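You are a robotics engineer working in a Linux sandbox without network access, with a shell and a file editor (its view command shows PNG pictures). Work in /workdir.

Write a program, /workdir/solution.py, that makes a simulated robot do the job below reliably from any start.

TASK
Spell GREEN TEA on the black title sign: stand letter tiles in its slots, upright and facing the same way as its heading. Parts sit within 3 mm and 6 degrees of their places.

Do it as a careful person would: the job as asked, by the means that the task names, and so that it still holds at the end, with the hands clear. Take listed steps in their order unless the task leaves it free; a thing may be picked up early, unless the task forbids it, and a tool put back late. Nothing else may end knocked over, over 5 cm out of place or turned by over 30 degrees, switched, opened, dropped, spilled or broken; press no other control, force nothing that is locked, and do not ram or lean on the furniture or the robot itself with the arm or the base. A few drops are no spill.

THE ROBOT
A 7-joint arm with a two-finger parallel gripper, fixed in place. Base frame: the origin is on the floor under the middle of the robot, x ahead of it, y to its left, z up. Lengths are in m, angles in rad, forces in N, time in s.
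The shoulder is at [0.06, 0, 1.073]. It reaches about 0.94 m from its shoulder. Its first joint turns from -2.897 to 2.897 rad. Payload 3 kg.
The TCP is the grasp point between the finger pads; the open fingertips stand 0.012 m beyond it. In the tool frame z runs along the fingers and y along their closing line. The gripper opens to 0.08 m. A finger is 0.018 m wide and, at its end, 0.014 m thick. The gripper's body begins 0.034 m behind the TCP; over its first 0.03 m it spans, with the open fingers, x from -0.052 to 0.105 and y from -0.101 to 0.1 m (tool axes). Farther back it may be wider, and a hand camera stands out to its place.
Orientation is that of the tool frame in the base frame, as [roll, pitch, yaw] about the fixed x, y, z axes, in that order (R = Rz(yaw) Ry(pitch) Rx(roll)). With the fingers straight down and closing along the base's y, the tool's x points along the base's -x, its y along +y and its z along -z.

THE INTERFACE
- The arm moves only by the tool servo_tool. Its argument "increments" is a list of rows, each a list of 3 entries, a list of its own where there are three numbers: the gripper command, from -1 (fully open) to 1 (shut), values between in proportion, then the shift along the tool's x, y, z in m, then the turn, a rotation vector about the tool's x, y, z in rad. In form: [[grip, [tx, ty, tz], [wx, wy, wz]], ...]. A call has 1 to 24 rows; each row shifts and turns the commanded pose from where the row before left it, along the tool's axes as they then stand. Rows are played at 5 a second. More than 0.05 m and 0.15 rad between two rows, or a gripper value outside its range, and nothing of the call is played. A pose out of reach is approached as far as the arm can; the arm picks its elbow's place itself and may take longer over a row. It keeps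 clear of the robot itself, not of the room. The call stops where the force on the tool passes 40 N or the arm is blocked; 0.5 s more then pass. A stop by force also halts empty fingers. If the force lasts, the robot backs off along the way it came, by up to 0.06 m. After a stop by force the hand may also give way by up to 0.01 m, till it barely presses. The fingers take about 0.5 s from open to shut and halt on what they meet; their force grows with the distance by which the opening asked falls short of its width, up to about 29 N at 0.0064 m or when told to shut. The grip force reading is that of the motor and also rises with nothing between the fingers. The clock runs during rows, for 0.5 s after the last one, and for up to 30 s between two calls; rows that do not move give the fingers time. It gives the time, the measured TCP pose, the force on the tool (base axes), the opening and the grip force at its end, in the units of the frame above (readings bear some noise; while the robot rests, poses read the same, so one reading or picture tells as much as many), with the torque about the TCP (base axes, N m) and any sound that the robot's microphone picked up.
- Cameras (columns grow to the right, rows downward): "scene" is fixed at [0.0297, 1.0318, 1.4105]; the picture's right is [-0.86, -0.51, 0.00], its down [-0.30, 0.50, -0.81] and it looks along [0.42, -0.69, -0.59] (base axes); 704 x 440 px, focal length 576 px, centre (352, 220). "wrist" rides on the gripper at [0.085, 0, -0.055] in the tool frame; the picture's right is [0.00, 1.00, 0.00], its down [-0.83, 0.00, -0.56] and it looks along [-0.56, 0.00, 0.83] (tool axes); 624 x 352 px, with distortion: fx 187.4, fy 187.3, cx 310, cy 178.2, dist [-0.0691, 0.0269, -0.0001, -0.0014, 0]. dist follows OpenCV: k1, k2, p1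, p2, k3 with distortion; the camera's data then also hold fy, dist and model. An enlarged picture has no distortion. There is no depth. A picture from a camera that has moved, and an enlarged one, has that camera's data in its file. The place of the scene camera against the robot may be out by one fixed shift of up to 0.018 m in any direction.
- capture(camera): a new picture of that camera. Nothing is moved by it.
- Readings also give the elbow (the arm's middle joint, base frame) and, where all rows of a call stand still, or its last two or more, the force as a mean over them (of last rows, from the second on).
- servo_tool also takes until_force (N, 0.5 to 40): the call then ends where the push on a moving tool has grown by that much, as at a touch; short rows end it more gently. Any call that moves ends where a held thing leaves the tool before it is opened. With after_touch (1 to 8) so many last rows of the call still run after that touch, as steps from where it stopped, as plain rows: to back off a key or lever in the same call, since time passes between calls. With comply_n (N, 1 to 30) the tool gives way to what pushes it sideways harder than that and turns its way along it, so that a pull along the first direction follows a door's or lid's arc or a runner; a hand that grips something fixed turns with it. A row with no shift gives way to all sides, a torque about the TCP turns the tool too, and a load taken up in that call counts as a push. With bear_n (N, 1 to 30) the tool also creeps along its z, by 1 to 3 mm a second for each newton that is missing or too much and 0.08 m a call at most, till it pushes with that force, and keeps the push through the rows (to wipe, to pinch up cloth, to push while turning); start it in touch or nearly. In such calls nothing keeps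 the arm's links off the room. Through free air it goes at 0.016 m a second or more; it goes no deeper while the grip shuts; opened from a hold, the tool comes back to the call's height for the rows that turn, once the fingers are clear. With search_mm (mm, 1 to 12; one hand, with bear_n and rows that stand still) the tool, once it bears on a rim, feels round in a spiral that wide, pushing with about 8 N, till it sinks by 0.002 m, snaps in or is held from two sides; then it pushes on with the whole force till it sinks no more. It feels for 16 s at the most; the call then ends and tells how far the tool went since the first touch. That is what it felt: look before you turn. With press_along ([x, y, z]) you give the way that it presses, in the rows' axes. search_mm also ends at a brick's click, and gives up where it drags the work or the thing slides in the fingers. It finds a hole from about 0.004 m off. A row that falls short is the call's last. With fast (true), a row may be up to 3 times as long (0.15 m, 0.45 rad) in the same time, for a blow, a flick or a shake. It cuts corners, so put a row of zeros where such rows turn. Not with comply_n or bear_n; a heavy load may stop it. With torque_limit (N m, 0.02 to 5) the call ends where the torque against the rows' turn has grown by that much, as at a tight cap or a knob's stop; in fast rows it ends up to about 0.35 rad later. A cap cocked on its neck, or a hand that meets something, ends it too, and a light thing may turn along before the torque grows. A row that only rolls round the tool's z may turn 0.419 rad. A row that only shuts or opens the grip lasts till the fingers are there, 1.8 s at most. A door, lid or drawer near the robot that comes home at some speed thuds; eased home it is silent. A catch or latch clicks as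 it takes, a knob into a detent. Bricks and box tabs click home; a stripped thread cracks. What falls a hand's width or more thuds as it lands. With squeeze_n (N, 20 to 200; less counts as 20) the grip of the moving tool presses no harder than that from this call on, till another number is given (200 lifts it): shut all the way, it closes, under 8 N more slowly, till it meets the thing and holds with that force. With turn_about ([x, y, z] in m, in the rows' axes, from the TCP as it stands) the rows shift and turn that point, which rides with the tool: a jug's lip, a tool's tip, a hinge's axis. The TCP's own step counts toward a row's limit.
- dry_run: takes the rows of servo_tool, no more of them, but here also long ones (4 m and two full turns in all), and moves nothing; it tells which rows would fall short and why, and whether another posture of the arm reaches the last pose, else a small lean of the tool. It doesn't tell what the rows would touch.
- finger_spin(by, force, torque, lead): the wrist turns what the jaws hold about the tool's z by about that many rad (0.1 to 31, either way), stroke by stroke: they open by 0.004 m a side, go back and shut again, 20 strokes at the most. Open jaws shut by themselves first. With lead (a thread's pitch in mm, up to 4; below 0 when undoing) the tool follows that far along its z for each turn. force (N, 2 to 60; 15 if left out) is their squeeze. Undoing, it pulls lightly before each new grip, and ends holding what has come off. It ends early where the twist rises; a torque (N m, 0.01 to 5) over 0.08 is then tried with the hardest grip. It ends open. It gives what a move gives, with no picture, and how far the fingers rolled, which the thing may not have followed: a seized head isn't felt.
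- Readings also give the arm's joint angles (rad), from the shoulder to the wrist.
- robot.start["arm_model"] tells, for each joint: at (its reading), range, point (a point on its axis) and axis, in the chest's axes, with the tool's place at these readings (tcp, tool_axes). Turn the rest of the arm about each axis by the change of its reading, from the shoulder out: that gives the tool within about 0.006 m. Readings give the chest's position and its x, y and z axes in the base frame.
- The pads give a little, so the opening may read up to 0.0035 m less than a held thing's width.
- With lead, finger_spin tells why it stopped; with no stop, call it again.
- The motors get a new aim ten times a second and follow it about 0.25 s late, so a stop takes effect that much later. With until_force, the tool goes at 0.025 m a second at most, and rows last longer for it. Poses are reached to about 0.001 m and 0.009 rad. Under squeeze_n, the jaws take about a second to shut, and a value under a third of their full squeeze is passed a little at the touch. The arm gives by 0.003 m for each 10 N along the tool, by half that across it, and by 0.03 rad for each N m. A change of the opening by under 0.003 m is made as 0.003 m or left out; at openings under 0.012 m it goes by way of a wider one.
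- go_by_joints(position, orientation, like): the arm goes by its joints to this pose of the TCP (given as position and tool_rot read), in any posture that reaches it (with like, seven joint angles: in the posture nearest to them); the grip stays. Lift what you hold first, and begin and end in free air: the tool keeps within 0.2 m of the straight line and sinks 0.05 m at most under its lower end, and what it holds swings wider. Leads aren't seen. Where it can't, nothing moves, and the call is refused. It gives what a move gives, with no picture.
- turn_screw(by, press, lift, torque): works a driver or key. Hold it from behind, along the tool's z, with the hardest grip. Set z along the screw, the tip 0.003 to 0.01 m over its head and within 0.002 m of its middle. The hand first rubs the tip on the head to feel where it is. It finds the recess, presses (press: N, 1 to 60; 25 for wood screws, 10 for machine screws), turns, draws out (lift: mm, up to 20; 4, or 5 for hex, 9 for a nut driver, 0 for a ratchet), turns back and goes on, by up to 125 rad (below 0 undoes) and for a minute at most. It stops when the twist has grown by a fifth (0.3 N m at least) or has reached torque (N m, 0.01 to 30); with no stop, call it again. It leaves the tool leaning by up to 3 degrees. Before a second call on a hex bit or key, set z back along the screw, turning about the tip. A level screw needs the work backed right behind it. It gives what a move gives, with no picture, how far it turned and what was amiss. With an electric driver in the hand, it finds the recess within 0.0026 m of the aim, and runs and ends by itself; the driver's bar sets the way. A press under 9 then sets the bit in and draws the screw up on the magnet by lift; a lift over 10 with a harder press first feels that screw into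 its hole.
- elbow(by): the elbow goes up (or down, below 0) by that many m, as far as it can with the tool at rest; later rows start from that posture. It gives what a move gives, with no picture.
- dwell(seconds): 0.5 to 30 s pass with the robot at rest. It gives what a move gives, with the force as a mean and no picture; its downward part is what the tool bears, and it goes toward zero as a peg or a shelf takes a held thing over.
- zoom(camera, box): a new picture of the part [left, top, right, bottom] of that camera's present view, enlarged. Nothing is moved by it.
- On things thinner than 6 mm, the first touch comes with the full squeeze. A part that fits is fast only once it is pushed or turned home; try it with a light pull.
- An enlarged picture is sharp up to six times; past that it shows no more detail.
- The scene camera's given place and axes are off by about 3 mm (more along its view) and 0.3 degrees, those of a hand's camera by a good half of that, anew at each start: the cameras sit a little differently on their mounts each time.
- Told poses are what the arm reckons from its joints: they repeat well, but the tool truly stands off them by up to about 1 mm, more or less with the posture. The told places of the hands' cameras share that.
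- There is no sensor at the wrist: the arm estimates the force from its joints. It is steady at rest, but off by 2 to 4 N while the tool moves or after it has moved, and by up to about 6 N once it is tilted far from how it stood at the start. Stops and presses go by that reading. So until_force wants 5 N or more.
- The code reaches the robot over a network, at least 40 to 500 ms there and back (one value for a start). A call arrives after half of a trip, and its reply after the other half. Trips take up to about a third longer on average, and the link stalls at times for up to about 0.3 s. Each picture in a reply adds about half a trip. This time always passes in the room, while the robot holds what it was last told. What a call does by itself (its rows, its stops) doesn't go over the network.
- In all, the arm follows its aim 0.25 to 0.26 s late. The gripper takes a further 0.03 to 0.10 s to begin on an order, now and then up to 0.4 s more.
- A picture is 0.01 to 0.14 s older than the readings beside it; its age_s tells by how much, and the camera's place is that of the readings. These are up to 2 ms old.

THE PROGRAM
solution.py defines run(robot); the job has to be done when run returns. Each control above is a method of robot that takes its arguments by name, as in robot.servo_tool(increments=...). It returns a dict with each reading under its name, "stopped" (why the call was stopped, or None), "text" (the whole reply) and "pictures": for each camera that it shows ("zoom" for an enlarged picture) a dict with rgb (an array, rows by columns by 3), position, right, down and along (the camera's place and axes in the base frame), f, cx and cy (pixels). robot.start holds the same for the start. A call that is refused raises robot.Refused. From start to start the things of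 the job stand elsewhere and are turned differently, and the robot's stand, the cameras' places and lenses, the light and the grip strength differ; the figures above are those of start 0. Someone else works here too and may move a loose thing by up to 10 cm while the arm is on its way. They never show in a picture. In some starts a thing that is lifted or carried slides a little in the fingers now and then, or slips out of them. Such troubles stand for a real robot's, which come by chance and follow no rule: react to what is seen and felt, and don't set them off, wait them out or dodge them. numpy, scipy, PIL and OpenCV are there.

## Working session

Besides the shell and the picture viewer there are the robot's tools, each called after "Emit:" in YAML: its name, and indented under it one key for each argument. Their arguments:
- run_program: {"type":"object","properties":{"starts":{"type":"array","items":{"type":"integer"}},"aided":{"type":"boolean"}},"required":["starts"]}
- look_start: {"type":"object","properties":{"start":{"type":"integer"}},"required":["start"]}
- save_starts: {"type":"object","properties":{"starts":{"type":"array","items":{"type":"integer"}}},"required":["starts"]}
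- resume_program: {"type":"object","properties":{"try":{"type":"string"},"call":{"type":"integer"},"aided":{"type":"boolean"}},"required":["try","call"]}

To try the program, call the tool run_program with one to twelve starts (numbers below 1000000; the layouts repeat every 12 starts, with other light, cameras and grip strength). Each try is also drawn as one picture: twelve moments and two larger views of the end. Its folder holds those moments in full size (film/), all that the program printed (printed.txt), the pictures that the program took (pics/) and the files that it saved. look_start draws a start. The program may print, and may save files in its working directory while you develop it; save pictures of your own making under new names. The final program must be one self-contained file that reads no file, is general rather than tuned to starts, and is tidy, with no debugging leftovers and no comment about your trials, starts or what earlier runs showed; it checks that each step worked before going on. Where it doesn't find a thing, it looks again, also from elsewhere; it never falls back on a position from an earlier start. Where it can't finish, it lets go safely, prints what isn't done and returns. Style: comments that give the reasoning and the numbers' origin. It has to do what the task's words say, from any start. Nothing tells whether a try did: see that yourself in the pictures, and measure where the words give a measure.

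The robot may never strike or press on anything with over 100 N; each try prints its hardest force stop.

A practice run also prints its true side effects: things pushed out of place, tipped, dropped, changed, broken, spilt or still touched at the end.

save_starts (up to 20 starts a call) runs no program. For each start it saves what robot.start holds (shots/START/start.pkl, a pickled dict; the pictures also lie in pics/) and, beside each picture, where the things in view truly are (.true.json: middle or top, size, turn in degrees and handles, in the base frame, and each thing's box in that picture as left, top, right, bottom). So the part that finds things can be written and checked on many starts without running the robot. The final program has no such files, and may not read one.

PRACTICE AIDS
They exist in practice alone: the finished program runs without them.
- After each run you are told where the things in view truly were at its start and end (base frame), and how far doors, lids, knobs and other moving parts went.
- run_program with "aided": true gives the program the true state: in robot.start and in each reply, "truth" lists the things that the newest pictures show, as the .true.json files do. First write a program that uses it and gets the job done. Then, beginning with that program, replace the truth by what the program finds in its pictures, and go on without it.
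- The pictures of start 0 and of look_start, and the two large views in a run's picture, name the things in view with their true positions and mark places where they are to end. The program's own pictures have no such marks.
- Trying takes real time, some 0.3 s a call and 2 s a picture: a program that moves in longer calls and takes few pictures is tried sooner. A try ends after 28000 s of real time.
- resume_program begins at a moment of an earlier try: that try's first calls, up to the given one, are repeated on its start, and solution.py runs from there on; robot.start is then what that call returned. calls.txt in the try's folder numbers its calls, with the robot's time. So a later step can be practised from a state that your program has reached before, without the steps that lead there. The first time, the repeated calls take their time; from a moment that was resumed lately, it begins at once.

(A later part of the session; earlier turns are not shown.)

```bash
cd /workdir && cat build.sh && wc -l src/*.py && cat src/5_job.py
```

```text
#!/bin/sh
cd /workdir
if [ "$1" = final ]; then cat src/[1-9]_*.py > solution.py; else cat src/[1-9]_*.py dev/tail.py > solution.py; fi
if [ "$1" = drop ]; then sed -i "s/^DROP=0.0;/DROP=$2;/" solution.py; fi
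if [ "$1" = fool ]; then sed -i "s/^FOOL=0;/FOOL=1;/" solution.py; fi
python -c "import ast;ast.parse(open('solution.py').read())" && wc -l solution.py
python dev/lint.py
  229 src/1_geometry.py
  471 src/2_vision.py
  233 src/3_arm.py
  350 src/4_scene.py
  490 src/5_job.py
 1773 total


# ---------------------------------------------------------------- the job

CLEAR_Z = 0.90                  # 0.02 m over the seated tiles
WIDE = (110, 0, 510, 225)       # the part of the wrist picture above the fingers
TOUCH = 9.0                     # safely over the 2 to 6 N by which the force reading is off
SIGN_WEIGHT = 14.0              # as the force reading rises on lifting it
SOME_LEAN, ANY_LEAN = 0.55, 1.4  # of the tool, to gain reach and room, or to turn a tile over
MOST_MOVES = 6                  # a tile that lies face down in a tight place needs four


class Job:
    def __init__(self, robot):
        self.robot, self.arm, self.scene = robot, Arm(robot), Scene()
        # A picture that shows nothing of use can leave a calculation without data, hence the ValueError.
        self.troubles = (Surprise, robot.Refused, ValueError)
        self.home = None        # where the sign belongs, while it is slid nearer
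        self.far = []           # the slots for which it was slid
        self.carried = None     # the tile last taken
        self.surveys = 0

    # ------------------------------------------------ moving

    def travel(self, goal):
        """Up, across and down, so high that neither a held tile nor a corner of the tilted hand meets a tile."""
        ends = (self.arm.aim, goal)
        way = path(*ends, 1.0, 0.2)
        lowest = min(part.corners()[:, 2].min() - tool[2, 3] for tool in way for part in hand_body(tool))
        height = CLEAR_Z + max(0.05, -lowest)
        raised = [within_reach(shift(z=height - tool[2, 3]) @ tool) if tool[2, 3] < height else tool for tool in ends]
        self.arm.move(*raised, goal)
        self.arm.raise_elbow()

    def close_on(self, tool, opening, width):
        """Lowers the open fingers round a thing and shuts them; what they then hold must be that wide."""
        arm = self.arm
        # They come down between their own planes, which slant if the thing leans.
        above = within_reach(frame(0.035 * unit(UP - tool[2, 1] * tool[:3, 1])) @ tool)
        if not arm.can_reach(within_reach(shift(z=0.065) @ above), above, tool):
            self.scene.failed.append(tool)
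            raise Surprise("the grip is out of reach")
        arm.grip(opening)
        self.travel(above)
        if not arm.attempt(tool, step=0.005, touch=TOUCH) and apart(arm.pose, tool)[0] > 0.003:
            self.scene.failed.append(tool)
            arm.move(above)
            raise Surprise("the fingers met something on their way down")
        arm.grip(0.0)
        if abs(arm.opening - width) > 0.0035:
            arm.grip(opening)
            arm.move(above)
            raise Surprise("the fingers did not close on what they should")

    def let_go(self):
        """Opens just enough to clear the neighbours, and backs off along the fingers."""
        arm = self.arm
        arm.held = None
        arm.grip(arm.opening + RELEASE)
        arm.move(within_reach(arm.aim @ shift(z=-0.035)), step=0.015)

    # ------------------------------------------------ looking

    def scan(self, poses):
        """Wide pictures from these poses."""
        pictures = []
        for pose in min(poses, poses[::-1], key=lambda order: apart(order[0], self.arm.aim)[0]):
            self.travel(pose)
            pictures.append(self.arm.picture(WIDE))
        return pictures

    def take_stock(self, pictures, low, high):
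        scene = self.scene
        scene.chart(pictures, low, high)        # for the counter's outline
        found = find_tiles(pictures, low, high, scene.sign_boxes(), [], scene.on_counter)
        scene.merge([tile for tile in found if scene.on_counter(tile.centre)], pictures)
        scene.chart(pictures, low, high)

    def locate_sign(self, pictures, low, high):
        """Finds the sign anew, and takes the slots off the list whose tiles are no longer in them."""
        scene = self.scene
        sign = find_sign(pictures, low, high, scene.filled, scene.sign)
        if sign is None:
            raise Surprise("the sign is not to be seen")
        scene.sign = sign
        scene.filled -= scene.vacated(pictures)

    def survey(self):
        """Looks over the counter from an arc along its front, from other places each time."""
        grid, scene_picture = self.scene.grid, Picture(self.robot.start["pictures"]["scene"])
        counter = ndimage.binary_opening(scene_picture.plan(scene_picture.counter, grid, COUNTER_Z) > 0.5, iterations=4)
        x, y = (grid.points()[counter] - SHOULDER[:2]).T
        near = np.hypot(x, y) < 0.9
        first, last = np.percentile(np.arctan2(y, x)[near], (1, 99)) if near.any() else (-1.5, 1.5)
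        edge = np.hypot(x, y).min(initial=0.6)
        wider, farther = ((0.1, 0.09), (0.25, 0.14), (0.4, 0.03))[self.surveys % 3]
        self.surveys += 1
        distance = np.clip(edge + farther, 0.45, 0.7)
        # Farther round than 1.8 rad the arm would meet the robot's body.
        first, last = np.clip((first - wider, last + wider), -1.8, 1.8)
        bearings = np.linspace(first, last, int((last - first) * distance / 0.16) + 2)
        # From 0.32 m up and tilted a little, the camera sees from right below itself to 0.45 m beyond.
        stations = [hanging((SHOULDER[0] + distance * np.cos(b), distance * np.sin(b), COUNTER_Z + 0.32),
                            b + np.pi, outward_tilt(b, 0.1)) for b in bearings]
        places = np.array([station[:2, 3] for station in stations])
        view = self.scan(stations), places.min(0) - 0.45, places.max(0) + 0.45
        self.locate_sign(*view)
        self.take_stock(*view)

    def look_around(self, point):
        """Wide pictures of the counter about this point from three places before it, and that part's corners."""
        poses = []
        for swing, nearer in ((-0.2, 0.02), (0.0, 0.11), (0.2, 0.02)):      # together they show the whole sign
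            bearing, distance = azimuth(point) + swing, min(radius(point) - nearer, 0.74)
            position = (SHOULDER[0] + distance * np.cos(bearing), distance * np.sin(bearing), COUNTER_Z + 0.3)
            poses.append(hanging(position, bearing + np.pi - 2 * swing))
        return self.scan(poses), point[:2] - 0.3, point[:2] + 0.3

    def inspect(self, tile):
        """Measures and reads the tile from close by, and gives it as it is known then."""
        scene, arm = self.scene, self.arm
        tile.looks += 1
        poses = plan_views(scene, arm, tile)
        if poses is None:
            raise Surprise("a tile cannot be looked at from close by")
        pictures = []
        for pose in poses:
            self.travel(pose)
            pictures.append(arm.picture_of(tile.corners(0.018)))
        neighbours = [other for other in scene.tiles if other is not tile]
        hints = [tile.pose] if tile.lean > 0.15 or scene.astray(tile) else []
        found = find_tiles(pictures, tile.centre[:2] - 0.05, tile.centre[:2] + 0.05, scene.sign_boxes(), neighbours,
                           lambda spot: tile.distance(spot) < 0.02, hints)
        seen = min(found, key=lambda other: apart(other.pose, tile.pose)[0], default=None)
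        if seen is None or apart(seen.pose, tile.pose)[0] > 0.025:
            scene.missed.append(tile.centre)
            raise Surprise("a tile is not where it was")
        seen.succeed(tile)
        seen.fresh = True
        # Whatever else was thought to be in that very place was this tile, made out wrongly from afar.
        scene.tiles = [other for other in neighbours if not seen.overlaps(other)] + [seen]
        scene.tiles += [new for new in found if all(apart(new.pose, old.pose)[0] > 0.02 for old in scene.tiles)]
        read(seen, pictures, scene.boxes(seen))
        return seen

    def measure_sign(self, tool, x):
        """Measures the sign about x from two places beside this pose of the tool."""
        scene, arm = self.scene, self.arm
        poses = [frame(aside * scene.sign.pose[:3, 1]) @ tool for aside in (0.045, -0.045, 0.09, -0.09)]
        poses = [pose for pose in poses if spare_reach(pose) > 0.005][:2]
        if len(poses) < 2:
            raise Surprise("the sign cannot be looked at from close by")
        stretch = Box(scene.sign.pose @ shift(x), np.array([0.075, 0.045, 0.018]))
        pictures = []
        for pose in sorted(poses, key=lambda pose: apart(pose, arm.aim)[0]):
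            self.travel(pose)
            pictures.append(arm.picture_of(stretch.corners()))
        sign, others = Sign(scene.sign.pose), scene.boxes(scene.sign)
        spread = [0.01, 0.01, 0.005, LEVEL, LEVEL, 0.05]
        fit_sign(sign, pictures, [], others, spread, (0.012, 0.006), MOUNT_SLACK)
        share = fit_sign(sign, pictures, scene.empty, others, spread, (0.008, 0.004, 0.002, 0.001, 0.001))
        if share < 0.6 or apart(sign.pose, scene.sign.pose)[0] > 0.02 or scene.vacated(pictures):
            raise Surprise("the sign is not where it was")
        scene.sign = sign

    def measure_held(self):
        """Measures how the tile sits in the fingers, and tells whether it could be made out.

        It can shift along the pads and turn about their closing line.
        """
        arm = self.arm
        picture = arm.picture_of(Tile(arm.pose @ arm.held).corners(0.008))
        picture.open[:] = True
        tool = arm.tool_in(picture)
        others = self.scene.boxes(self.scene.sign) + fingers(tool, arm.opening)
        spread = np.concatenate([[0.005] * 3, np.where(np.abs(arm.held[1, :3]) > 0.9, 0.2, 0.005)])
        best, least = None, 0.7
        # A patterned background has edges too, so the search is kept narrow and begun from several places.
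        for angle, x, z in itertools.product((0.0, -0.2, 0.2, -0.5, 0.5), (0.0, -0.005, 0.005), (0.0, 0.005)):
            tile = Tile(tool @ shift(x, 0, z) @ turn(y=angle) @ arm.held, -np.inf)
            share = fit_tile(tile, [picture], others, spread, (0.003, 0.002, 0.001, 0.0005))
            if share > least:
                best, least = tile, share + 0.03
            if least > 0.95:
                break
        if best:
            arm.held = inverse(tool) @ best.pose
        return best is not None

    # ------------------------------------------------ tiles

    def take(self, tile, grip):
        arm = self.arm
        self.scene.missed.append(tile.centre)       # till it has worked
        self.close_on(grip.tool, grip.opening, grip.width)
        self.scene.missed.pop()
        # A tipped or leaning tile leaves its slot along its own length.
        taken = grip.tool @ grip.held
        out = frame(0.015 * (-tile.down[2] * taken[:3, 2] if tile.down[2] else UP))
        arm.held, self.carried = grip.held, tile
        self.scene.tiles.remove(tile)
        if not arm.attempt(out @ arm.aim, step=0.005, touch=2 * TOUCH):
            self.let_go()
            raise Surprise("the tile did not come free")

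    def set_down(self, goal):
        """Puts the held tile on the counter in this frame."""
        arm, tile = self.arm, self.carried
        tool = goal @ inverse(arm.held)
        self.scene.failed.append(tool)      # till it has worked
        self.travel(within_reach(shift(z=0.1) @ tool))
        self.measure_held()
        tool = goal @ inverse(arm.held)
        self.travel(shift(z=0.01) @ tool)
        # Camera and arm place the foot to 3 mm, so it is sent that far into the counter and stopped by the touch.
        arm.attempt(shift(z=-0.003) @ tool, step=0.002, touch=6.0)
        if arm.pose[2, 3] > tool[2, 3] + 0.006:
            raise Surprise("the tile met something above the counter")
        self.let_go()
        self.scene.failed.pop()
        tile.pose, tile.rim, tile.fresh = goal, COUNTER_Z, False
        tile.looks, tile.moves = 0, tile.moves + 1
        self.scene.tiles.append(tile)

    def put_aside(self):
        """Sets the held tile down on bare counter, as nearly upright as the grip allows."""
        arm, scene = self.arm, self.scene
        obstacles, pose = Obstacles(scene, scene.boxes()), arm.pose @ arm.held
        ways = np.vstack([np.eye(3), -np.eye(3)])
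        for down in sorted(ways, key=lambda way: (way[2] >= 0, pose[2, :3] @ way)):
            for _, goal in parking_places(scene, pose[:3, 3], down):
                if obstacles.effort(goal @ inverse(arm.held), arm.opening, RELEASE) < 1.0:
                    return self.set_down(goal)
        raise Surprise("there is no place to put the tile down")

    def lower_into(self, slot):
        """Lowers the held tile into the slot and tells whether it went all the way."""
        arm = self.arm
        seated = self.scene.sign.seat(slot) @ inverse(arm.held)
        foot, offset = apply(arm.held, (0, 0, -TILE_HALF[2])), np.zeros(3)
        self.travel(shift(z=SLOT_DEPTH + 0.022) @ seated)
        # The joints' friction leaves an error that stays much the same while they keep turning the same way.
        # So it is read and taken out on the way down.
        for clearance, share in ((0.01, 0.8), (0.003, 0.5)):
            wanted = shift(z=SLOT_DEPTH + clearance) @ seated
            if not arm.attempt(frame(offset) @ wanted, step=0.005, touch=TOUCH + 3):
                break
            offset += share * (apply(wanted, foot) - apply(arm.pose, foot))
        else:
            arm.attempt(frame(offset) @ shift(z=-0.001) @ seated, step=0.002, touch=TOUCH + 3)
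            # A tile that only grazed the rim slides in under a plain push; a search would then drag the sign.
            deep_enough, sunk = seated[2, 3] + 0.003, SLOT_DEPTH
            while arm.pose[2, 3] > deep_enough and sunk > 0.002:
                sunk = arm.bear_down(TOUCH + 3, search=False)
            if arm.pose[2, 3] > deep_enough:
                arm.bear_down(TOUCH + 3, search=True)
            if arm.pose[2, 3] < deep_enough:
                return True
        arm.move(shift(z=0.02) @ arm.aim, step=0.005)
        return False

    def seat(self, slot):
        """Stands the held tile in the slot; puts it aside for a new grip if that does not work."""
        arm, scene = self.arm, self.scene
        for _ in range(3):
            self.measure_sign(shift(z=0.085) @ scene.sign.seat(slot) @ inverse(arm.held), SLOT_X[slot])
            if not self.measure_held():
                continue
            tool = scene.sign.seat(slot) @ inverse(arm.held)
            if Obstacles(scene, scene.boxes()).effort(tool, arm.opening, RELEASE) == np.inf:
                break
            if self.lower_into(slot):
                self.let_go()
                return self.check_seated(slot)
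        self.put_aside()

    def check_seated(self, slot):
        """Looks at the tile just let go, from the front if the arm reaches there."""
        scene, arm, tile = self.scene, self.arm, self.scene.sign.seated(slot)
        above = frame(tile.centre + 0.125 * UP, arm.aim[:3, :3])
        poses = [frame(side * 0.08 * tile.pose[:3, 1]) @ above for side in (-1, 1)]
        self.travel(next((pose for pose in poses if spare_reach(pose) > 0.005), within_reach(above)))
        pictures = [arm.picture_of(tile.corners(0.012))]
        # In the shade the letter's ink, up to a fifth of what shows, may not count as part of the tile.
        if (whiteness_of(tile, pictures) or 0.0) < 0.75:
            raise Surprise("the tile does not stand in its slot")
        tile.letter = WORD[slot]        # unless the picture shows otherwise
        read(tile, pictures, scene.boxes())
        if tile.letter != WORD[slot] or apart(tile.pose, scene.sign.seat(slot))[1] > 0.1:
            raise Surprise("the tile in the slot does not read right")
        scene.filled.add(slot)

    def bring_nearer(self, tile):
        """Draws the tile's rack towards the robot by another tile in it, after moving on what stands in its way."""
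        scene = self.scene
        plan, mates = plan_draw(scene, tile), rack_mates(scene, tile)
        if plan is None:
            return False
        way, in_the_way = plan
        if in_the_way:
            loose = self.inspect(in_the_way[0])
            goals = parking_places(scene, loose.centre, -UP) if (loose.letter or "?") in WORD else []
            goals = goals or [(0.0, frame(1.15 * way) @ standing(*loose.centre[:2], COUNTER_Z + TILE_HALF[2],
                                                                 yaw_of(loose.pose)))]
            return self.move_tile(loose, grips_on(loose, [FACES], SOME_LEAN), goals)
        handle = self.inspect(min(mates, key=lambda mate: radius(mate.centre)))
        plan = plan_transfer(scene, handle, grips_on(handle, [FACES], 0.0), [(0.0, handle.pose)])
        if plan is None:
            return False
        self.close_on(plan[0].tool, plan[0].opening, plan[0].width)
        self.arm.attempt(frame(way) @ self.arm.aim, step=0.003, touch=TOUCH + 3)
        drawn = frame((self.arm.pose - plan[0].tool)[:3, 3] * (1, 1, 0))
        for mate in rack_mates(scene, tile):
            mate.pose, mate.drawn = drawn @ mate.pose, True
        self.let_go()
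        self.take_stock(*self.look_around(tile.centre))
        return True

    def move_tile(self, tile, grips, goals):
        plan = plan_transfer(self.scene, tile, grips, goals)
        if plan:
            self.take(tile, plan[0])
            self.set_down(plan[1])
        return plan is not None

    def stand_up(self, tile):
        """Takes a fallen tile one step towards standing on bare counter, and tells whether there was one.

        The counter leaves the hand room to turn it by a quarter at most, so from its head it goes by way of
        its side. Where there is no room even for that, it is first moved to where there is.
        """
        scene = self.scene
        if not tile.fresh:
            self.inspect(tile)
            return True
        ways = [-UP] if tile.letter else sorted([-UP, UP], key=lambda way: -way @ tile.down)
        if tile.letter and tile.down[2] > 0:
            ways = [np.array([-1.0, 0, 0]), np.array([1.0, 0, 0])]
        grips = grips_on(tile, [EDGES, FACES, ENDS], ANY_LEAN)
        return self.move_tile(tile, grips, scene.origin_of(tile)) or any(
            self.move_tile(tile, grips, parking_places(scene, tile.centre, way)) for way in ways + [tile.down])

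    def work_on(self, slot):
        """Takes the next step towards filling the slot, and tells whether there was one."""
        scene = self.scene
        # Tiles that read right come first, then unread ones, then those only read from afar.
        tiles = [tile for tile in scene.tiles if not scene.astray(tile) and tile.moves < MOST_MOVES
                 and scene.misses(tile) < 3
                 and tile.looks < (6 if tile.letter == WORD[slot] else 2 if tile.letter is None else 1)]
        if not tiles:
            return False
        right = [tile for tile in tiles if tile.letter == WORD[slot]]
        tile = self.inspect(min(right, key=lambda t: (t.looks, radius(t.centre))) if right else
                            min(tiles, key=lambda t: (t.looks, t.match)))
        if tile.letter != WORD[slot] or scene.astray(tile):
            return True
        plan = plan_transfer(scene, tile, grips_on(tile, [FACES], SOME_LEAN), [(0.0, scene.sign.seat(slot))], 2.5)
        if plan:
            self.take(tile, plan[0])
            self.seat(slot)
            return True
        if tile.racked and not tile.drawn and spare_reach(hanging(tile.centre, 0)) < -0.01 and self.bring_nearer(tile):
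            tile.looks -= 1
            return True
        return self.move_tile(tile, grips_on(tile, [FACES, EDGES], SOME_LEAN), parking_places(scene, tile.centre, -UP))

    # ------------------------------------------------ the sign

    def slide_sign(self, goals, to_fill):
        """Slides the sign to the first of the goals that it can; tells whether there was such a one."""
        scene, arm = self.scene, self.arm
        plan = plan_slide(scene, goals, to_fill)
        if plan is None:
            return False
        handle, goal = inverse(plan[0]), plan[1]
        self.measure_sign(shift(z=0.115) @ scene.sign.pose @ handle, handle[0, 3])
        self.home = scene.sign.pose if self.home is None else self.home
        self.close_on(scene.sign.pose @ handle, FULL_OPENING, 2 * SIGN_HALF[1])
        # Dragged in a stiff grip the sign can bind on the counter, so it is eased just clear of it.
        goal, eased = standing(*goal[:2, 3], scene.sign.centre[2], yaw_of(goal)), shift(z=0.005)
        arrived = arm.attempt(eased @ arm.aim, eased @ goal @ handle, step=0.005, angle=0.02,
                              touch=SIGN_WEIGHT + TOUCH + 3)
        arm.attempt(shift(z=-0.012) @ arm.aim, step=0.002, touch=TOUCH)
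        scene.sign = Sign(arm.aim @ inverse(handle))
        self.let_go()
        if not arrived:
            raise Surprise("the sign met something while it slid")
        self.locate_sign(*self.look_around(scene.sign.centre))
        return True

    def slide_back(self):
        view = self.look_around(self.home[:3, 3])
        self.locate_sign(*view)
        self.take_stock(*view)
        # If something has been put in its place, it goes as far back as there is room.
        way = path(self.home @ turn(x=np.pi), self.scene.sign.pose @ turn(x=np.pi), 0.01, 0.05)
        if not self.slide_sign([self.home] + [pose @ turn(x=np.pi) for pose in way], []):
            raise Surprise("the sign cannot be slid back")
        # Where one end drags, the sign lags behind the hand by up to a sixth of its turn.
        if apart(self.scene.sign.pose, self.home)[1] > 0.025:
            self.slide_sign([self.home], [])
        self.home = None

    # ------------------------------------------------ the whole

    def step(self):
        """Does what is next, and tells whether anything was left to do."""
        scene = self.scene
        if self.arm.held is None:
            for tile in scene.tiles:
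                if scene.astray(tile) and tile.moves < MOST_MOVES and scene.misses(tile) < 3 and self.stand_up(tile):
                    return True
        if self.home is None:
            self.far = far_slots(scene.sign.pose, scene.empty)
        far = [slot for slot in self.far if slot in scene.empty]
        if self.home is not None and not far:
            self.slide_back()
            return True
        if not scene.empty:
            self.locate_sign(*self.look_around(scene.sign.centre))
            return bool(scene.empty)
        if self.arm.held is None and far_slots(scene.sign.pose, far):
            # A leaning tool can make up for some of the distance, should there be no room for a longer slide.
            for limit in EASY_RADIUS + np.array([0.0, 0.03, 0.06]):
                if max(radius(scene.sign.seat(slot)[:3, 3]) for slot in far) > limit + 0.008:
                    if self.slide_sign(work_places(scene, far, limit), far):
                        return True
        # From far to near, so that the near end stays free to grip the sign by.
        for slot in sorted(far or scene.empty, key=lambda slot: -radius(scene.sign.seat(slot)[:3, 3])):
            if self.arm.held is None:
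                if self.work_on(slot):
                    return True
            elif self.carried.letter == WORD[slot]:
                self.seat(slot)
                return True
        if self.arm.held is None:
            # What hid a face or stood in the way may be gone by now, so all tiles get another chance.
            scene.missed.clear()
            for tile in scene.tiles:
                tile.looks = min(tile.looks, 1)
            raise Surprise("no tile for the empty slots was found or can be taken")
        self.put_aside()
        return True

    def work(self):
        """Steps on till all is done, or till there were too many surprises with the same slots left to fill."""
        surprises, sure = collections.Counter(), False
        while max(surprises.values(), default=0) < 12:
            try:
                if not sure and self.arm.held is None:
                    self.survey()
                elif not sure:
                    self.locate_sign(*self.look_around(self.scene.sign.centre))
                sure = True
                if not self.step():
                    return
            except self.troubles as why:
                print(f"Looking again: {why}.")
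                surprises[len(self.scene.filled)] += 1
                sure = False

    def leave(self):
        """Puts down what is still held, returns the sign, and takes the hand away."""
        for _ in range(4):
            try:
                if self.arm.held is not None:
                    self.put_aside()
                if self.home is not None:
                    self.slide_back()
                self.withdraw()
                break
            except self.troubles as why:
                print(f"While leaving: {why}.")
        if self.home is not None:
            print("Not done: the sign is not back in its place.")
        if self.scene.empty:
            print("Not done: no tile in", ", ".join(f"slot {slot + 1} ({WORD[slot]})" for slot in self.scene.empty))
        else:
            print("GREEN TEA stands on the sign.")

    def withdraw(self):
        bearing = azimuth(self.arm.aim[:3, 3])
        self.travel(hanging((SHOULDER[0] + 0.45 * np.cos(bearing), 0.45 * np.sin(bearing), COUNTER_Z + 0.32),
                            bearing + np.pi))


def run(robot):
    job = Job(robot)
    job.work()
    job.leave()
```

```bash
cd /workdir && cat src/3_arm.py && cat dev/tail.py && cat dev/ed.py dev/sum.sh dev/judge.py
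```

```text
# ---------------------------------------------------------------- the arm

SHOULDER = np.array([0.06, 0.0, 1.073])
# From the arm model: the lengths from joint to joint, how far the forearm's axis points
# below that line, and how far the wrist's middle lies behind the TCP and beside the tool's axis.
UPPER_ARM, FOREARM, FOREARM_DIP = 0.3265, 0.3925, 0.212
WRIST_BEHIND, WRIST_BESIDE = 0.207, 0.088
# The last joint's range; it reads zero where the tool's x points at the robot.
ROLL_LOW, ROLL_HIGH = -3.648, 2.077
FULL_OPENING = 0.08
FINGERTIP = 0.012       # beyond the TCP


class Surprise(Exception):
    """A step did not go as planned, so what is known of the counter may be out of date."""


def azimuth(point):
    return np.arctan2(point[1] - SHOULDER[1], point[0] - SHOULDER[0])


def radius(point):
    return np.linalg.norm((point - SHOULDER)[:2])


def hanging(position, heading, tilt=(0, 0, 0)):
    """A tool that points down with its x along the heading, then tilted by a rotation vector."""
    return frame(position) @ turn(*tilt) @ turn(z=heading) @ turn(x=np.pi)


def outward_tilt(bearing, angle):
    """The tilt that swings the fingers away from the robot."""
    return angle * np.array([np.sin(bearing), -np.cos(bearing), 0])


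def nearest_turn(angle, to):
    return (angle - to + np.pi) % (2 * np.pi) + to - np.pi


def wrist_of(tool):
    """The wrist's middle with the elbow up, and its three joints' angles: swing, bend and roll."""
    axis = tool[:3, 2]
    behind = tool[:3, 3] - WRIST_BEHIND * axis - SHOULDER
    forearm = unit(behind * (1, 1, 0))
    for _ in range(4):
        middle = behind - WRIST_BESIDE * unit(forearm - (forearm @ axis) * axis)
        length, ahead = np.linalg.norm(middle), unit(middle * (1, 1, 0))
        cosine = np.clip((length ** 2 + FOREARM ** 2 - UPPER_ARM ** 2) / (2 * length * FOREARM), -1, 1)
        pitch = np.arcsin(middle[2] / length) - np.arccos(cosine) - FOREARM_DIP
        forearm = np.cos(pitch) * ahead + np.sin(pitch) * UP
    swing = np.arctan2(axis @ (ahead[1], -ahead[0], 0), axis @ (np.sin(pitch) * ahead - np.cos(pitch) * UP))
    x, y, z = forearm @ tool[:3, :3]
    roll = nearest_turn(np.arctan2(y, -x), (ROLL_LOW + ROLL_HIGH) / 2)
    return SHOULDER + middle, swing, np.arctan2(np.hypot(x, y), z), roll


def tilt_and_roll(tool):
    """The tool's tilt from hanging, and what the last joint reads once that tilt is taken out."""
    axis = np.cross(-UP, tool[:3, 2])
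    tilt = unit(axis) * np.arctan2(np.linalg.norm(axis), -tool[2, 2])
    roll = azimuth(tool[:3, 3]) + np.pi - yaw_of(turn(*-tilt) @ tool)
    return tilt, nearest_turn(roll, wrist_of(tool)[3])


def spare_reach(tool):
    x, y, z = apply(inverse(tool), SHOULDER)
    return UPPER_ARM + FOREARM - np.hypot(z + WRIST_BEHIND, np.hypot(x, y) - WRIST_BESIDE)


def spare_roll(tool):
    """How far the last joint is from its stops, or the wrist from flipping over, as it does when nearly straight."""
    _, swing, bend, roll = wrist_of(tool)
    return min(roll - ROLL_LOW, ROLL_HIGH - roll, 2 * (bend - 0.4), 2.0 - abs(swing))


def reachable(tool):
    """Swinging the elbow aside adds a little to the last joint's range, but not at full stretch."""
    reach = spare_reach(tool)
    return reach > 0.003 and spare_roll(tool) > (-0.1 if reach > 0.04 else 0.1)


def within_reach(tool):
    """The pose, drawn towards the robot if it is near the end of the arm's reach."""
    inward = frame(0.005 * unit((SHOULDER - tool[:3, 3]) * (1, 1, 0)))
    while spare_reach(tool) < 0.008 and radius(tool[:3, 3]) > 0.3:
        tool = inward @ tool
    return tool


def path(start, goal, step, angle):
    """Poses on the straight way to the goal. The tool turns the way round that the last joint allows."""
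    ends = []
    for tool in (start, goal):
        tilt, roll = tilt_and_roll(tool)
        ends.append(np.concatenate([tool[:3, 3], [azimuth(tool[:3, 3]) + np.pi - roll], tilt]))
    way = ends[1] - ends[0]
    count = int(max(np.linalg.norm(way[:3]) / step, (abs(way[3]) + np.linalg.norm(way[4:])) / angle)) + 1
    return [hanging(v[:3], v[3], v[4:]) for v in np.linspace(ends[0], ends[1], count + 1)[1:]]


def spanning(tool, low, high):
    low, high = np.array(low), np.array(high)
    return Box(tool @ frame((low + high) / 2), np.abs(high - low) / 2)


def fingers(tool, opening, stroke=0.0):
    """Each finger's tip as the data give it, and its thicker shank as the wrist camera shows it.

    With a stroke, they take up all the room that they sweep in opening by that much.
    """
    boxes = []
    for side in (-1, 1):
        shut, opened = side * opening / 2, side * (opening + stroke) / 2
        boxes.append(spanning(tool, (-0.009, shut, -0.007), (0.009, opened + side * 0.014, FINGERTIP)))
        boxes.append(spanning(tool, (-0.011, shut, -0.034), (0.011, opened + side * 0.026, -0.007)))
    return boxes


def hand_body(tool):
    """The gripper's housing, the camera's mount across it, and the wrist's two parts, with 2 mm to spare.

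    The outer sizes are given; the scene camera shows how little of that span is filled.
    """
    return [spanning(tool, (-0.027, -0.103, -0.15), (0.027, 0.103, -0.032)),
            spanning(tool, (-0.054, -0.018, -0.1), (0.107, 0.018, -0.042)),
            spanning(tool, (-0.052, -0.052, -0.29), (0.052, 0.052, -0.09)),
            Box(frame(wrist_of(tool)[0]), np.full(3, 0.065))]


class Arm:
    """Moves the tool between poses and takes pictures with the camera on it."""

    def __init__(self, robot):
        self.robot, self.command = robot, -1.0
        self.held = None            # the frame, in the tool's, of the tile that it holds
        self.note(robot.start)
        self.aim = self.pose        # rows count from the commanded pose, not from the measured one
        data = robot.start["pictures"]["wrist"]
        self.mount = inverse(self.pose) @ camera_frame(data)
        self.lens = np.array([[data["f"], 0, data["cx"]], [0, data["fy"], data["cy"]], [0, 0, 1]])
        self.distortion, self.size = np.array(data["dist"], float), np.array(data["rgb"].shape[1::-1])

    def note(self, reply):
        self.pose = frame(reply["position"], Rotation.from_euler("xyz", reply["tool_rot"]).as_matrix())
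        self.opening, self.joints = reply["grip_width"], reply["joint angles"]
        return reply

    def rows(self, goals, step, angle):
        poses = [self.aim]
        for goal in goals:
            poses += path(poses[-1], goal, step, angle)
        steps = [inverse(a) @ b for a, b in zip(poses, poses[1:])]
        return [[self.command, s[:3, 3].tolist(), rotation_vector(s).tolist()] for s in steps]

    def still(self):
        return [[self.command, [0, 0, 0], [0, 0, 0]]]

    def can_reach(self, *goals):
        rows = self.rows(goals, 0.3, 0.7)
        return len(rows) > 24 or "short" not in self.robot.dry_run(increments=rows)["text"]

    def attempt(self, *goals, step=0.04, angle=0.13, touch=None):
        """Goes through the goals and tells whether it got to the last; with touch, that force ends the move."""
        rows = self.rows(goals, step, angle) + self.still()
        guard = {"until_force": touch} if touch else {}
        for first in range(0, len(rows), 24):
            stopped = self.note(self.robot.servo_tool(increments=rows[first:first + 24], **guard))["stopped"]
            if stopped:
                break
        # Friction in the joints leaves the tool up to 1.5 mm and 0.01 rad off its aim.
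        distance, turned = apart(self.pose, goals[-1])
        arrived = not stopped and distance < 0.008 and turned < 0.05
        self.aim = goals[-1] if arrived and distance < 0.002 and turned < 0.015 else self.pose
        self.check_hold()
        return arrived

    def check_hold(self):
        if self.held is not None and self.opening < TILE_HALF[1]:
            self.held = None
            raise Surprise("the tile slipped out of the fingers")

    def bear_down(self, force, search):
        """Bears straight down with this force and tells how far it sank. A search feels round for a way in."""
        down, height, how = -self.aim[2, :3], self.pose[2, 3], {"search_mm": 3} if search else {}
        # The rows give it the time to sink; a search takes its own time.
        rows = (3 if search else 8) * self.still()
        self.note(self.robot.servo_tool(increments=rows, bear_n=force, press_along=down.tolist(), **how))
        self.aim = self.pose
        self.check_hold()
        return height - self.pose[2, 3]

    def move(self, *goals, **how):
        if not self.attempt(*goals, **how):
            raise Surprise("the arm was stopped on its way")

    def raise_elbow(self):
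        """The arm lets its elbow stray sideways a little with every turn; the third joint shows by how much."""
        if abs(self.joints[2]) > 0.4:
            self.note(self.robot.elbow(by=0.2))

    def grip(self, opening):
        self.command = float(np.clip(1 - 2 * opening / FULL_OPENING, -1, 1))
        self.note(self.robot.servo_tool(increments=self.still()))

    def pixels(self, tool, points):
        """Where the points lie in the camera's whole picture when the tool stands so."""
        seen = apply(inverse(tool @ self.mount), points)
        seen[:, 2] = np.maximum(seen[:, 2], 0.45 * np.hypot(seen[:, 0], seen[:, 1]) + 1e-6)
        return cv2.projectPoints(seen, np.zeros(3), np.zeros(3), self.lens, self.distortion)[0][:, 0]

    def sees(self, tool, points):
        """Whether the points lie in the picture, above the fingers, which begin at row 225."""
        pixels = self.pixels(tool, points)
        return (pixels > (20, 3)).all() and (pixels < (self.size[0] - 20, 222)).all()

    def picture(self, box):
        """An enlarged picture of that box of pixels, with the hand and what it holds masked."""
        box = np.clip(np.reshape(box, (2, 2)), 0, self.size).astype(int).ravel().tolist()
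        picture = Picture(self.robot.zoom(camera="wrist", box=box)["pictures"]["zoom"])
        tool = self.tool_in(picture)
        masked = fingers(tool, self.opening) + [spanning(tool, (-0.033, -0.101, -0.05), (0.033, 0.101, -0.034))]
        for part in masked + ([] if self.held is None else [Tile(tool @ self.held)]):
            picture.open &= ~picture.silhouette(part.corners(0.003))
        return picture

    def picture_of(self, points):
        pixels = self.pixels(self.pose, points)
        return self.picture([pixels.min(0), pixels.max(0)])

    def tool_in(self, picture):
        return picture.camera @ inverse(self.mount)


# ================= development only
import pickle as _pk, time as _tm, traceback as _tb
_LOG=[]; _F=None; _T0=[0.0]
def _say(*a): _F.write('%6.1f '%_T0[0]+' '.join(str(x) for x in a)+'\n'); _F.flush()
def _p(f): return '(%.4f %.4f %.4f yaw %.1f tilt %.1f)'%(*f[:3,3],np.degrees(yaw_of(f)),np.degrees(np.arccos(min(1,abs(f[2,2])))))
def _d(x):
    if isinstance(x,Tile): return 'Tile[%s %s up %s rim %.3f sc %.2f]'%('%s %.2f'%(x.letter,x.match),_p(x.pose),np.round(x.pose[2,:3],2),x.rim,x.score)
    if isinstance(x,Grip): return 'Grip[c %.2f %s open %.3f sp %.3f roll %.2f]'%(x.cost,_p(x.tool),x.opening,spare_reach(x.tool),tilt_and_roll(x.tool)[1])
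    if isinstance(x,np.ndarray) and x.shape==(4,4): return _p(x)
    if isinstance(x,(list,np.ndarray)) and len(x)>4: return '[%d]'%len(x)
    if isinstance(x,(list,tuple)): return '['+' '.join(_d(y) for y in x)+']'
    if isinstance(x,float): return '%.4f'%x
    return 'Pic' if isinstance(x,Picture) else str(x)
def _note(rep,kw):
    extra=[l for l in rep['text'].split('\n') if l.split(':')[0] not in ('clock','position','tool_rot','force','wrist_torque','grip_width','gripper_force','joint angles','elbow',"joints allow a turn about the tool's z of",'chest position','chest axes') and not l.startswith('stop')]
    return 'NOTE '+' | '.join(extra)[:400] if extra else ''
class _Spy:
    def __init__(s,r): s.r=r; s.start=r.start; s.Refused=r.Refused; s.n=0; s.truth={}; _LOG.append(('start',None,r.start)); s.look(r.start)
    def look(s,rep):
        for t in rep.get('truth',[]) or []:
            if 'yaw' not in t: continue
            old=s.truth.setdefault(t['name'],[])
            near=[o for o in old if np.linalg.norm(np.array(o[0])-t['centre'])<0.003 and abs((o[1]-t['yaw']+180)%360-180)<3]
            if not near:
                if old and t['centre'][2]<0.86: _say('      TRUTH',t['name'],t['centre'],t['yaw'],t.get('tilt'))
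                old.append((t['centre'],t['yaw']))
    def __getattr__(s,name):
        def call(**kw):
            if name=='servo_tool' and _FALL[0] is not None and _JOB[0].arm.held is not None and 'until_force' not in kw and 'bear_n' not in kw:
                rows=kw['increments']
                for k,row in enumerate(rows[:20]):
                    _FALL[0]-=np.linalg.norm(row[1])
                    if _FALL[0]<0:
                        g=1-2*(_JOB[0].arm.opening+0.008)/0.08; z=[0,0,0]; part=_RNG[0].uniform(0.2,1)
                        half=[list(part*np.array(row[1])),list(part*np.array(row[2]))]
                        kw=dict(increments=rows[:k]+[[g,*half],[g,z,z],[g,z,z],[1,z,z]]); _FALL[0]=None; _say('! DROP on purpose')
                        s.r.servo_tool(**kw); kw=dict(increments=[[1,z,z]]); break
            rep=getattr(s.r,name)(**kw); s.n+=1; _T0[0]=rep.get('clock',_T0[0]) or _T0[0]
            keep=dict(rep)
            if name=='zoom':
                z=dict(rep['pictures']['zoom']); z['rgb']=None; keep['pictures']={'zoom':z}
            _LOG.append((name,kw,keep)); s.look(rep)
            if 'position' in rep and name!='zoom': _say('      #%d'%s.n,len(kw['increments']) if name=='servo_tool' else name,rep['position'],'F',rep['force'],'w',rep['grip_width'],'q',np.round(rep['joint angles'],2).tolist(),(rep['stopped'] or '')[:110],_note(rep,kw))
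            elif name=='dry_run': _say('      #%d dry'%s.n,rep['text'][:200].replace('\n',' '))
            else: _say('      #%d'%s.n,name,kw)
            return rep
        return call
def _wrap(cls,name,after=None):
    fn=getattr(cls,name)
    def w(self,*a,**k):
        _say('>',name,*[_d(x) for x in a])
        _LOG.append(('mark',name,dict(sign=self.scene.sign and self.scene.sign.pose,filled=set(self.scene.filled),held=self.arm.held,tiles=[dict(t.__dict__) for t in self.scene.tiles])))
        try: r=fn(self,*a,**k)
        except Surprise as e:
            _say('!',name,e); raise
        except ValueError as e:
            _say('! BUG',name,_tb.format_exc()[-700:]); raise
        if r is not None or after: _say('<',name,_d(r) if r is not None else '',after(self) if after else '')
        return r
    setattr(cls,name,w)
for _n in 'survey look_around inspect take set_down put_aside lower_into seat check_seated bring_nearer slide_sign slide_back work_on stand_up'.split():
    if hasattr(Job,_n): _wrap(Job,_n)
_wrap(Job,'measure_sign',lambda j:_p(j.scene.sign.pose))
_wrap(Job,'locate_sign',lambda j:_p(j.scene.sign.pose)+str(j.scene.filled))
_wrap(Job,'measure_held',lambda j:'%s %s'%(np.round(1000*j.arm.held[:3,3],2),np.round(np.degrees(rotation_vector(j.arm.held@turn(*(np.pi*np.eye(3)[0 if j.arm.held[0,0]>0 else 1])))),2)))
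_wrap(Job,'take_stock',lambda j:'\n'+'\n'.join('           '+_d(t) for t in j.scene.tiles))
DROP=0.0; _FALL=[None]; _JOB=[None]; _RNG=[None]
_take=Job.take
def _t(self,tile,grip):
    _JOB[0]=self; _FALL[0]=None; _take(self,tile,grip)
    if tile.moves==0 and tile.lean<0.3 and self.surveys<9 and _RNG[0].random()<DROP: _FALL[0]=_RNG[0].uniform(0.03,0.5)
Job.take=_t
FOOL=0; _LEFT={'seat':2,'inspect':2,'take':2,'slide_sign':1}
def _jolt(c):
    g=_RNG[0]; a=g.uniform(0,6.28); d=g.uniform(0.015,0.1)
    return frame(c+d*np.array([np.cos(a),np.sin(a),0]))@turn(z=g.uniform(-0.3,0.3))@frame(-c)
def _fool(name):
    fn=getattr(Job,name)
    def w(self,*a):
        sc=self.scene; a=list(a)
        if FOOL and _LEFT[name] and _RNG[0].random()<0.4:
            if name in ('seat','slide_sign'):
                for _ in range(200):
                    J=_jolt(sc.sign.centre); S=Sign(J@sc.sign.pose); P=S.edge_points()
                    if sc.grid.lookup(sc.room,P).min()>0.01 and min(t.distance(P).min() for t in sc.tiles)>0.01 and sc.on_counter(S.centre) and (name!='seat' or radius(S.seat(a[0])[:3,3])<0.8):
                        _say('! FOOL',name,_p(sc.sign.pose),_p(S.pose)); sc.sign=S; _LEFT[name]-=1; break
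            elif not a[0].racked or name=='inspect':
                t=a[0]; group=rack_mates(sc,t) if t.racked else [t]
                for _ in range(200):
                    J=_jolt(t.centre); c=apply(J,t.centre)
                    if radius(c)<0.79 and sc.on_counter(c) and (t.racked or sc.grid.lookup(sc.room,c)>0.03) and min(b.distance(c) for b in sc.boxes() if b not in group)>0.04:
                        _say('! FOOL',name,_p(t.pose),_p(J@t.pose)); _LEFT[name]-=1
                        for m in group: m.pose=J@m.pose
                        if name=='take': a[1]=a[1]._replace(tool=J@a[1].tool)
                        break
        return fn(self,*a)
    setattr(Job,name,w)
for _n in _LEFT: _fool(_n)
_fit=fit
def fit(box,pictures,edges,spread,searches,slack=0.0):
    r=_fit(box,pictures,edges,spread,searches,slack)
    if slack==0: _say('   fit',type(box).__name__,'%.2f'%r)
    return r
_run=run
def run(robot):
    global _F
    _RNG[0]=np.random.default_rng(int(robot.start['pictures']['wrist']['rgb'].sum()))
    _F=open('trace.txt','w'); t=_tm.process_time()
    try: _run(_Spy(robot))
    except Exception: print(_tb.format_exc()[-1500:])
    print('clock %.0f cpu %.0f calls %d'%(_T0[0],_tm.process_time()-t,len(_LOG)))
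    _pk.dump(_LOG,open('log.pkl','wb'))
def edit(p,pairs):
    s=open(p).read()
    for a,b in pairs:
        assert s.count(a)==1,(p,s.count(a),a[:70])
        s=s.replace(a,b)
    open(p,'w').write(s)
#!/bin/sh
# short account of a try
sed -e 's/NOTE mean force: \[[^]]*\] *$//' -e 's/mean force: \[[^]]*\]//' -e 's/elbow \(.*\)NOTE out of reach.*/elbow/' -e 's/q \[[^]]*\]//' -e 's/stopped in row [0-9]*: the force on the tool changed.*/TOUCH/' -e 's/; the commanded pose.*NOTE//' -e 's/NOTE *| *heard/heard/' $1/trace.txt | grep -E 'stopped|^ *[0-9.]+ ! (DROP|FOOL|inspect|take|set_down|put_aside|slide|check|measure|locate|lower)|> (slide_sign|set_down|put_aside|bring|stand_up)|lower_into False|stand_up False|measure_held False'"$3" | grep -v '^ *0.0 ' | grep -v 'slipped out' | cut -c1-${2:-150}
"""Reads the 'truly, at the end' lines pasted into a file and measures the tiles against the sign."""
import re,sys,numpy as np
X=[-0.157,-0.115,-0.073,-0.031,0.011,0.073,0.115,0.157]
for l in open(sys.argv[1]):
    if l.startswith('start'): name=l.split(':')[0]
    if 'title sign' not in l or 'at the end' not in l: continue
    T=[(n.strip(),np.array(eval(p)),float(a)) for n,p,a in re.findall(r'([a-z ]+) middle (\[.*?\]), turned (\S+)',l)]
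    _,c,a=T[0]; u=np.array([np.cos(np.radians(a)),np.sin(np.radians(a)),0])
    on=sorted(((p-c)@u,n.split()[1].upper(),p,b) for n,p,b in T if 'tile' in n and p[2]>0.845)
    print(name,''.join(o[1] for o in on),'worst mm',round(max(1000*np.linalg.norm(p-c-x*u-(0,0,0.033)) for x,(_,_,p,_) in zip(X,on)),1),'deg',max(abs((b-a+180)%360-180) for *_,b in on))
```

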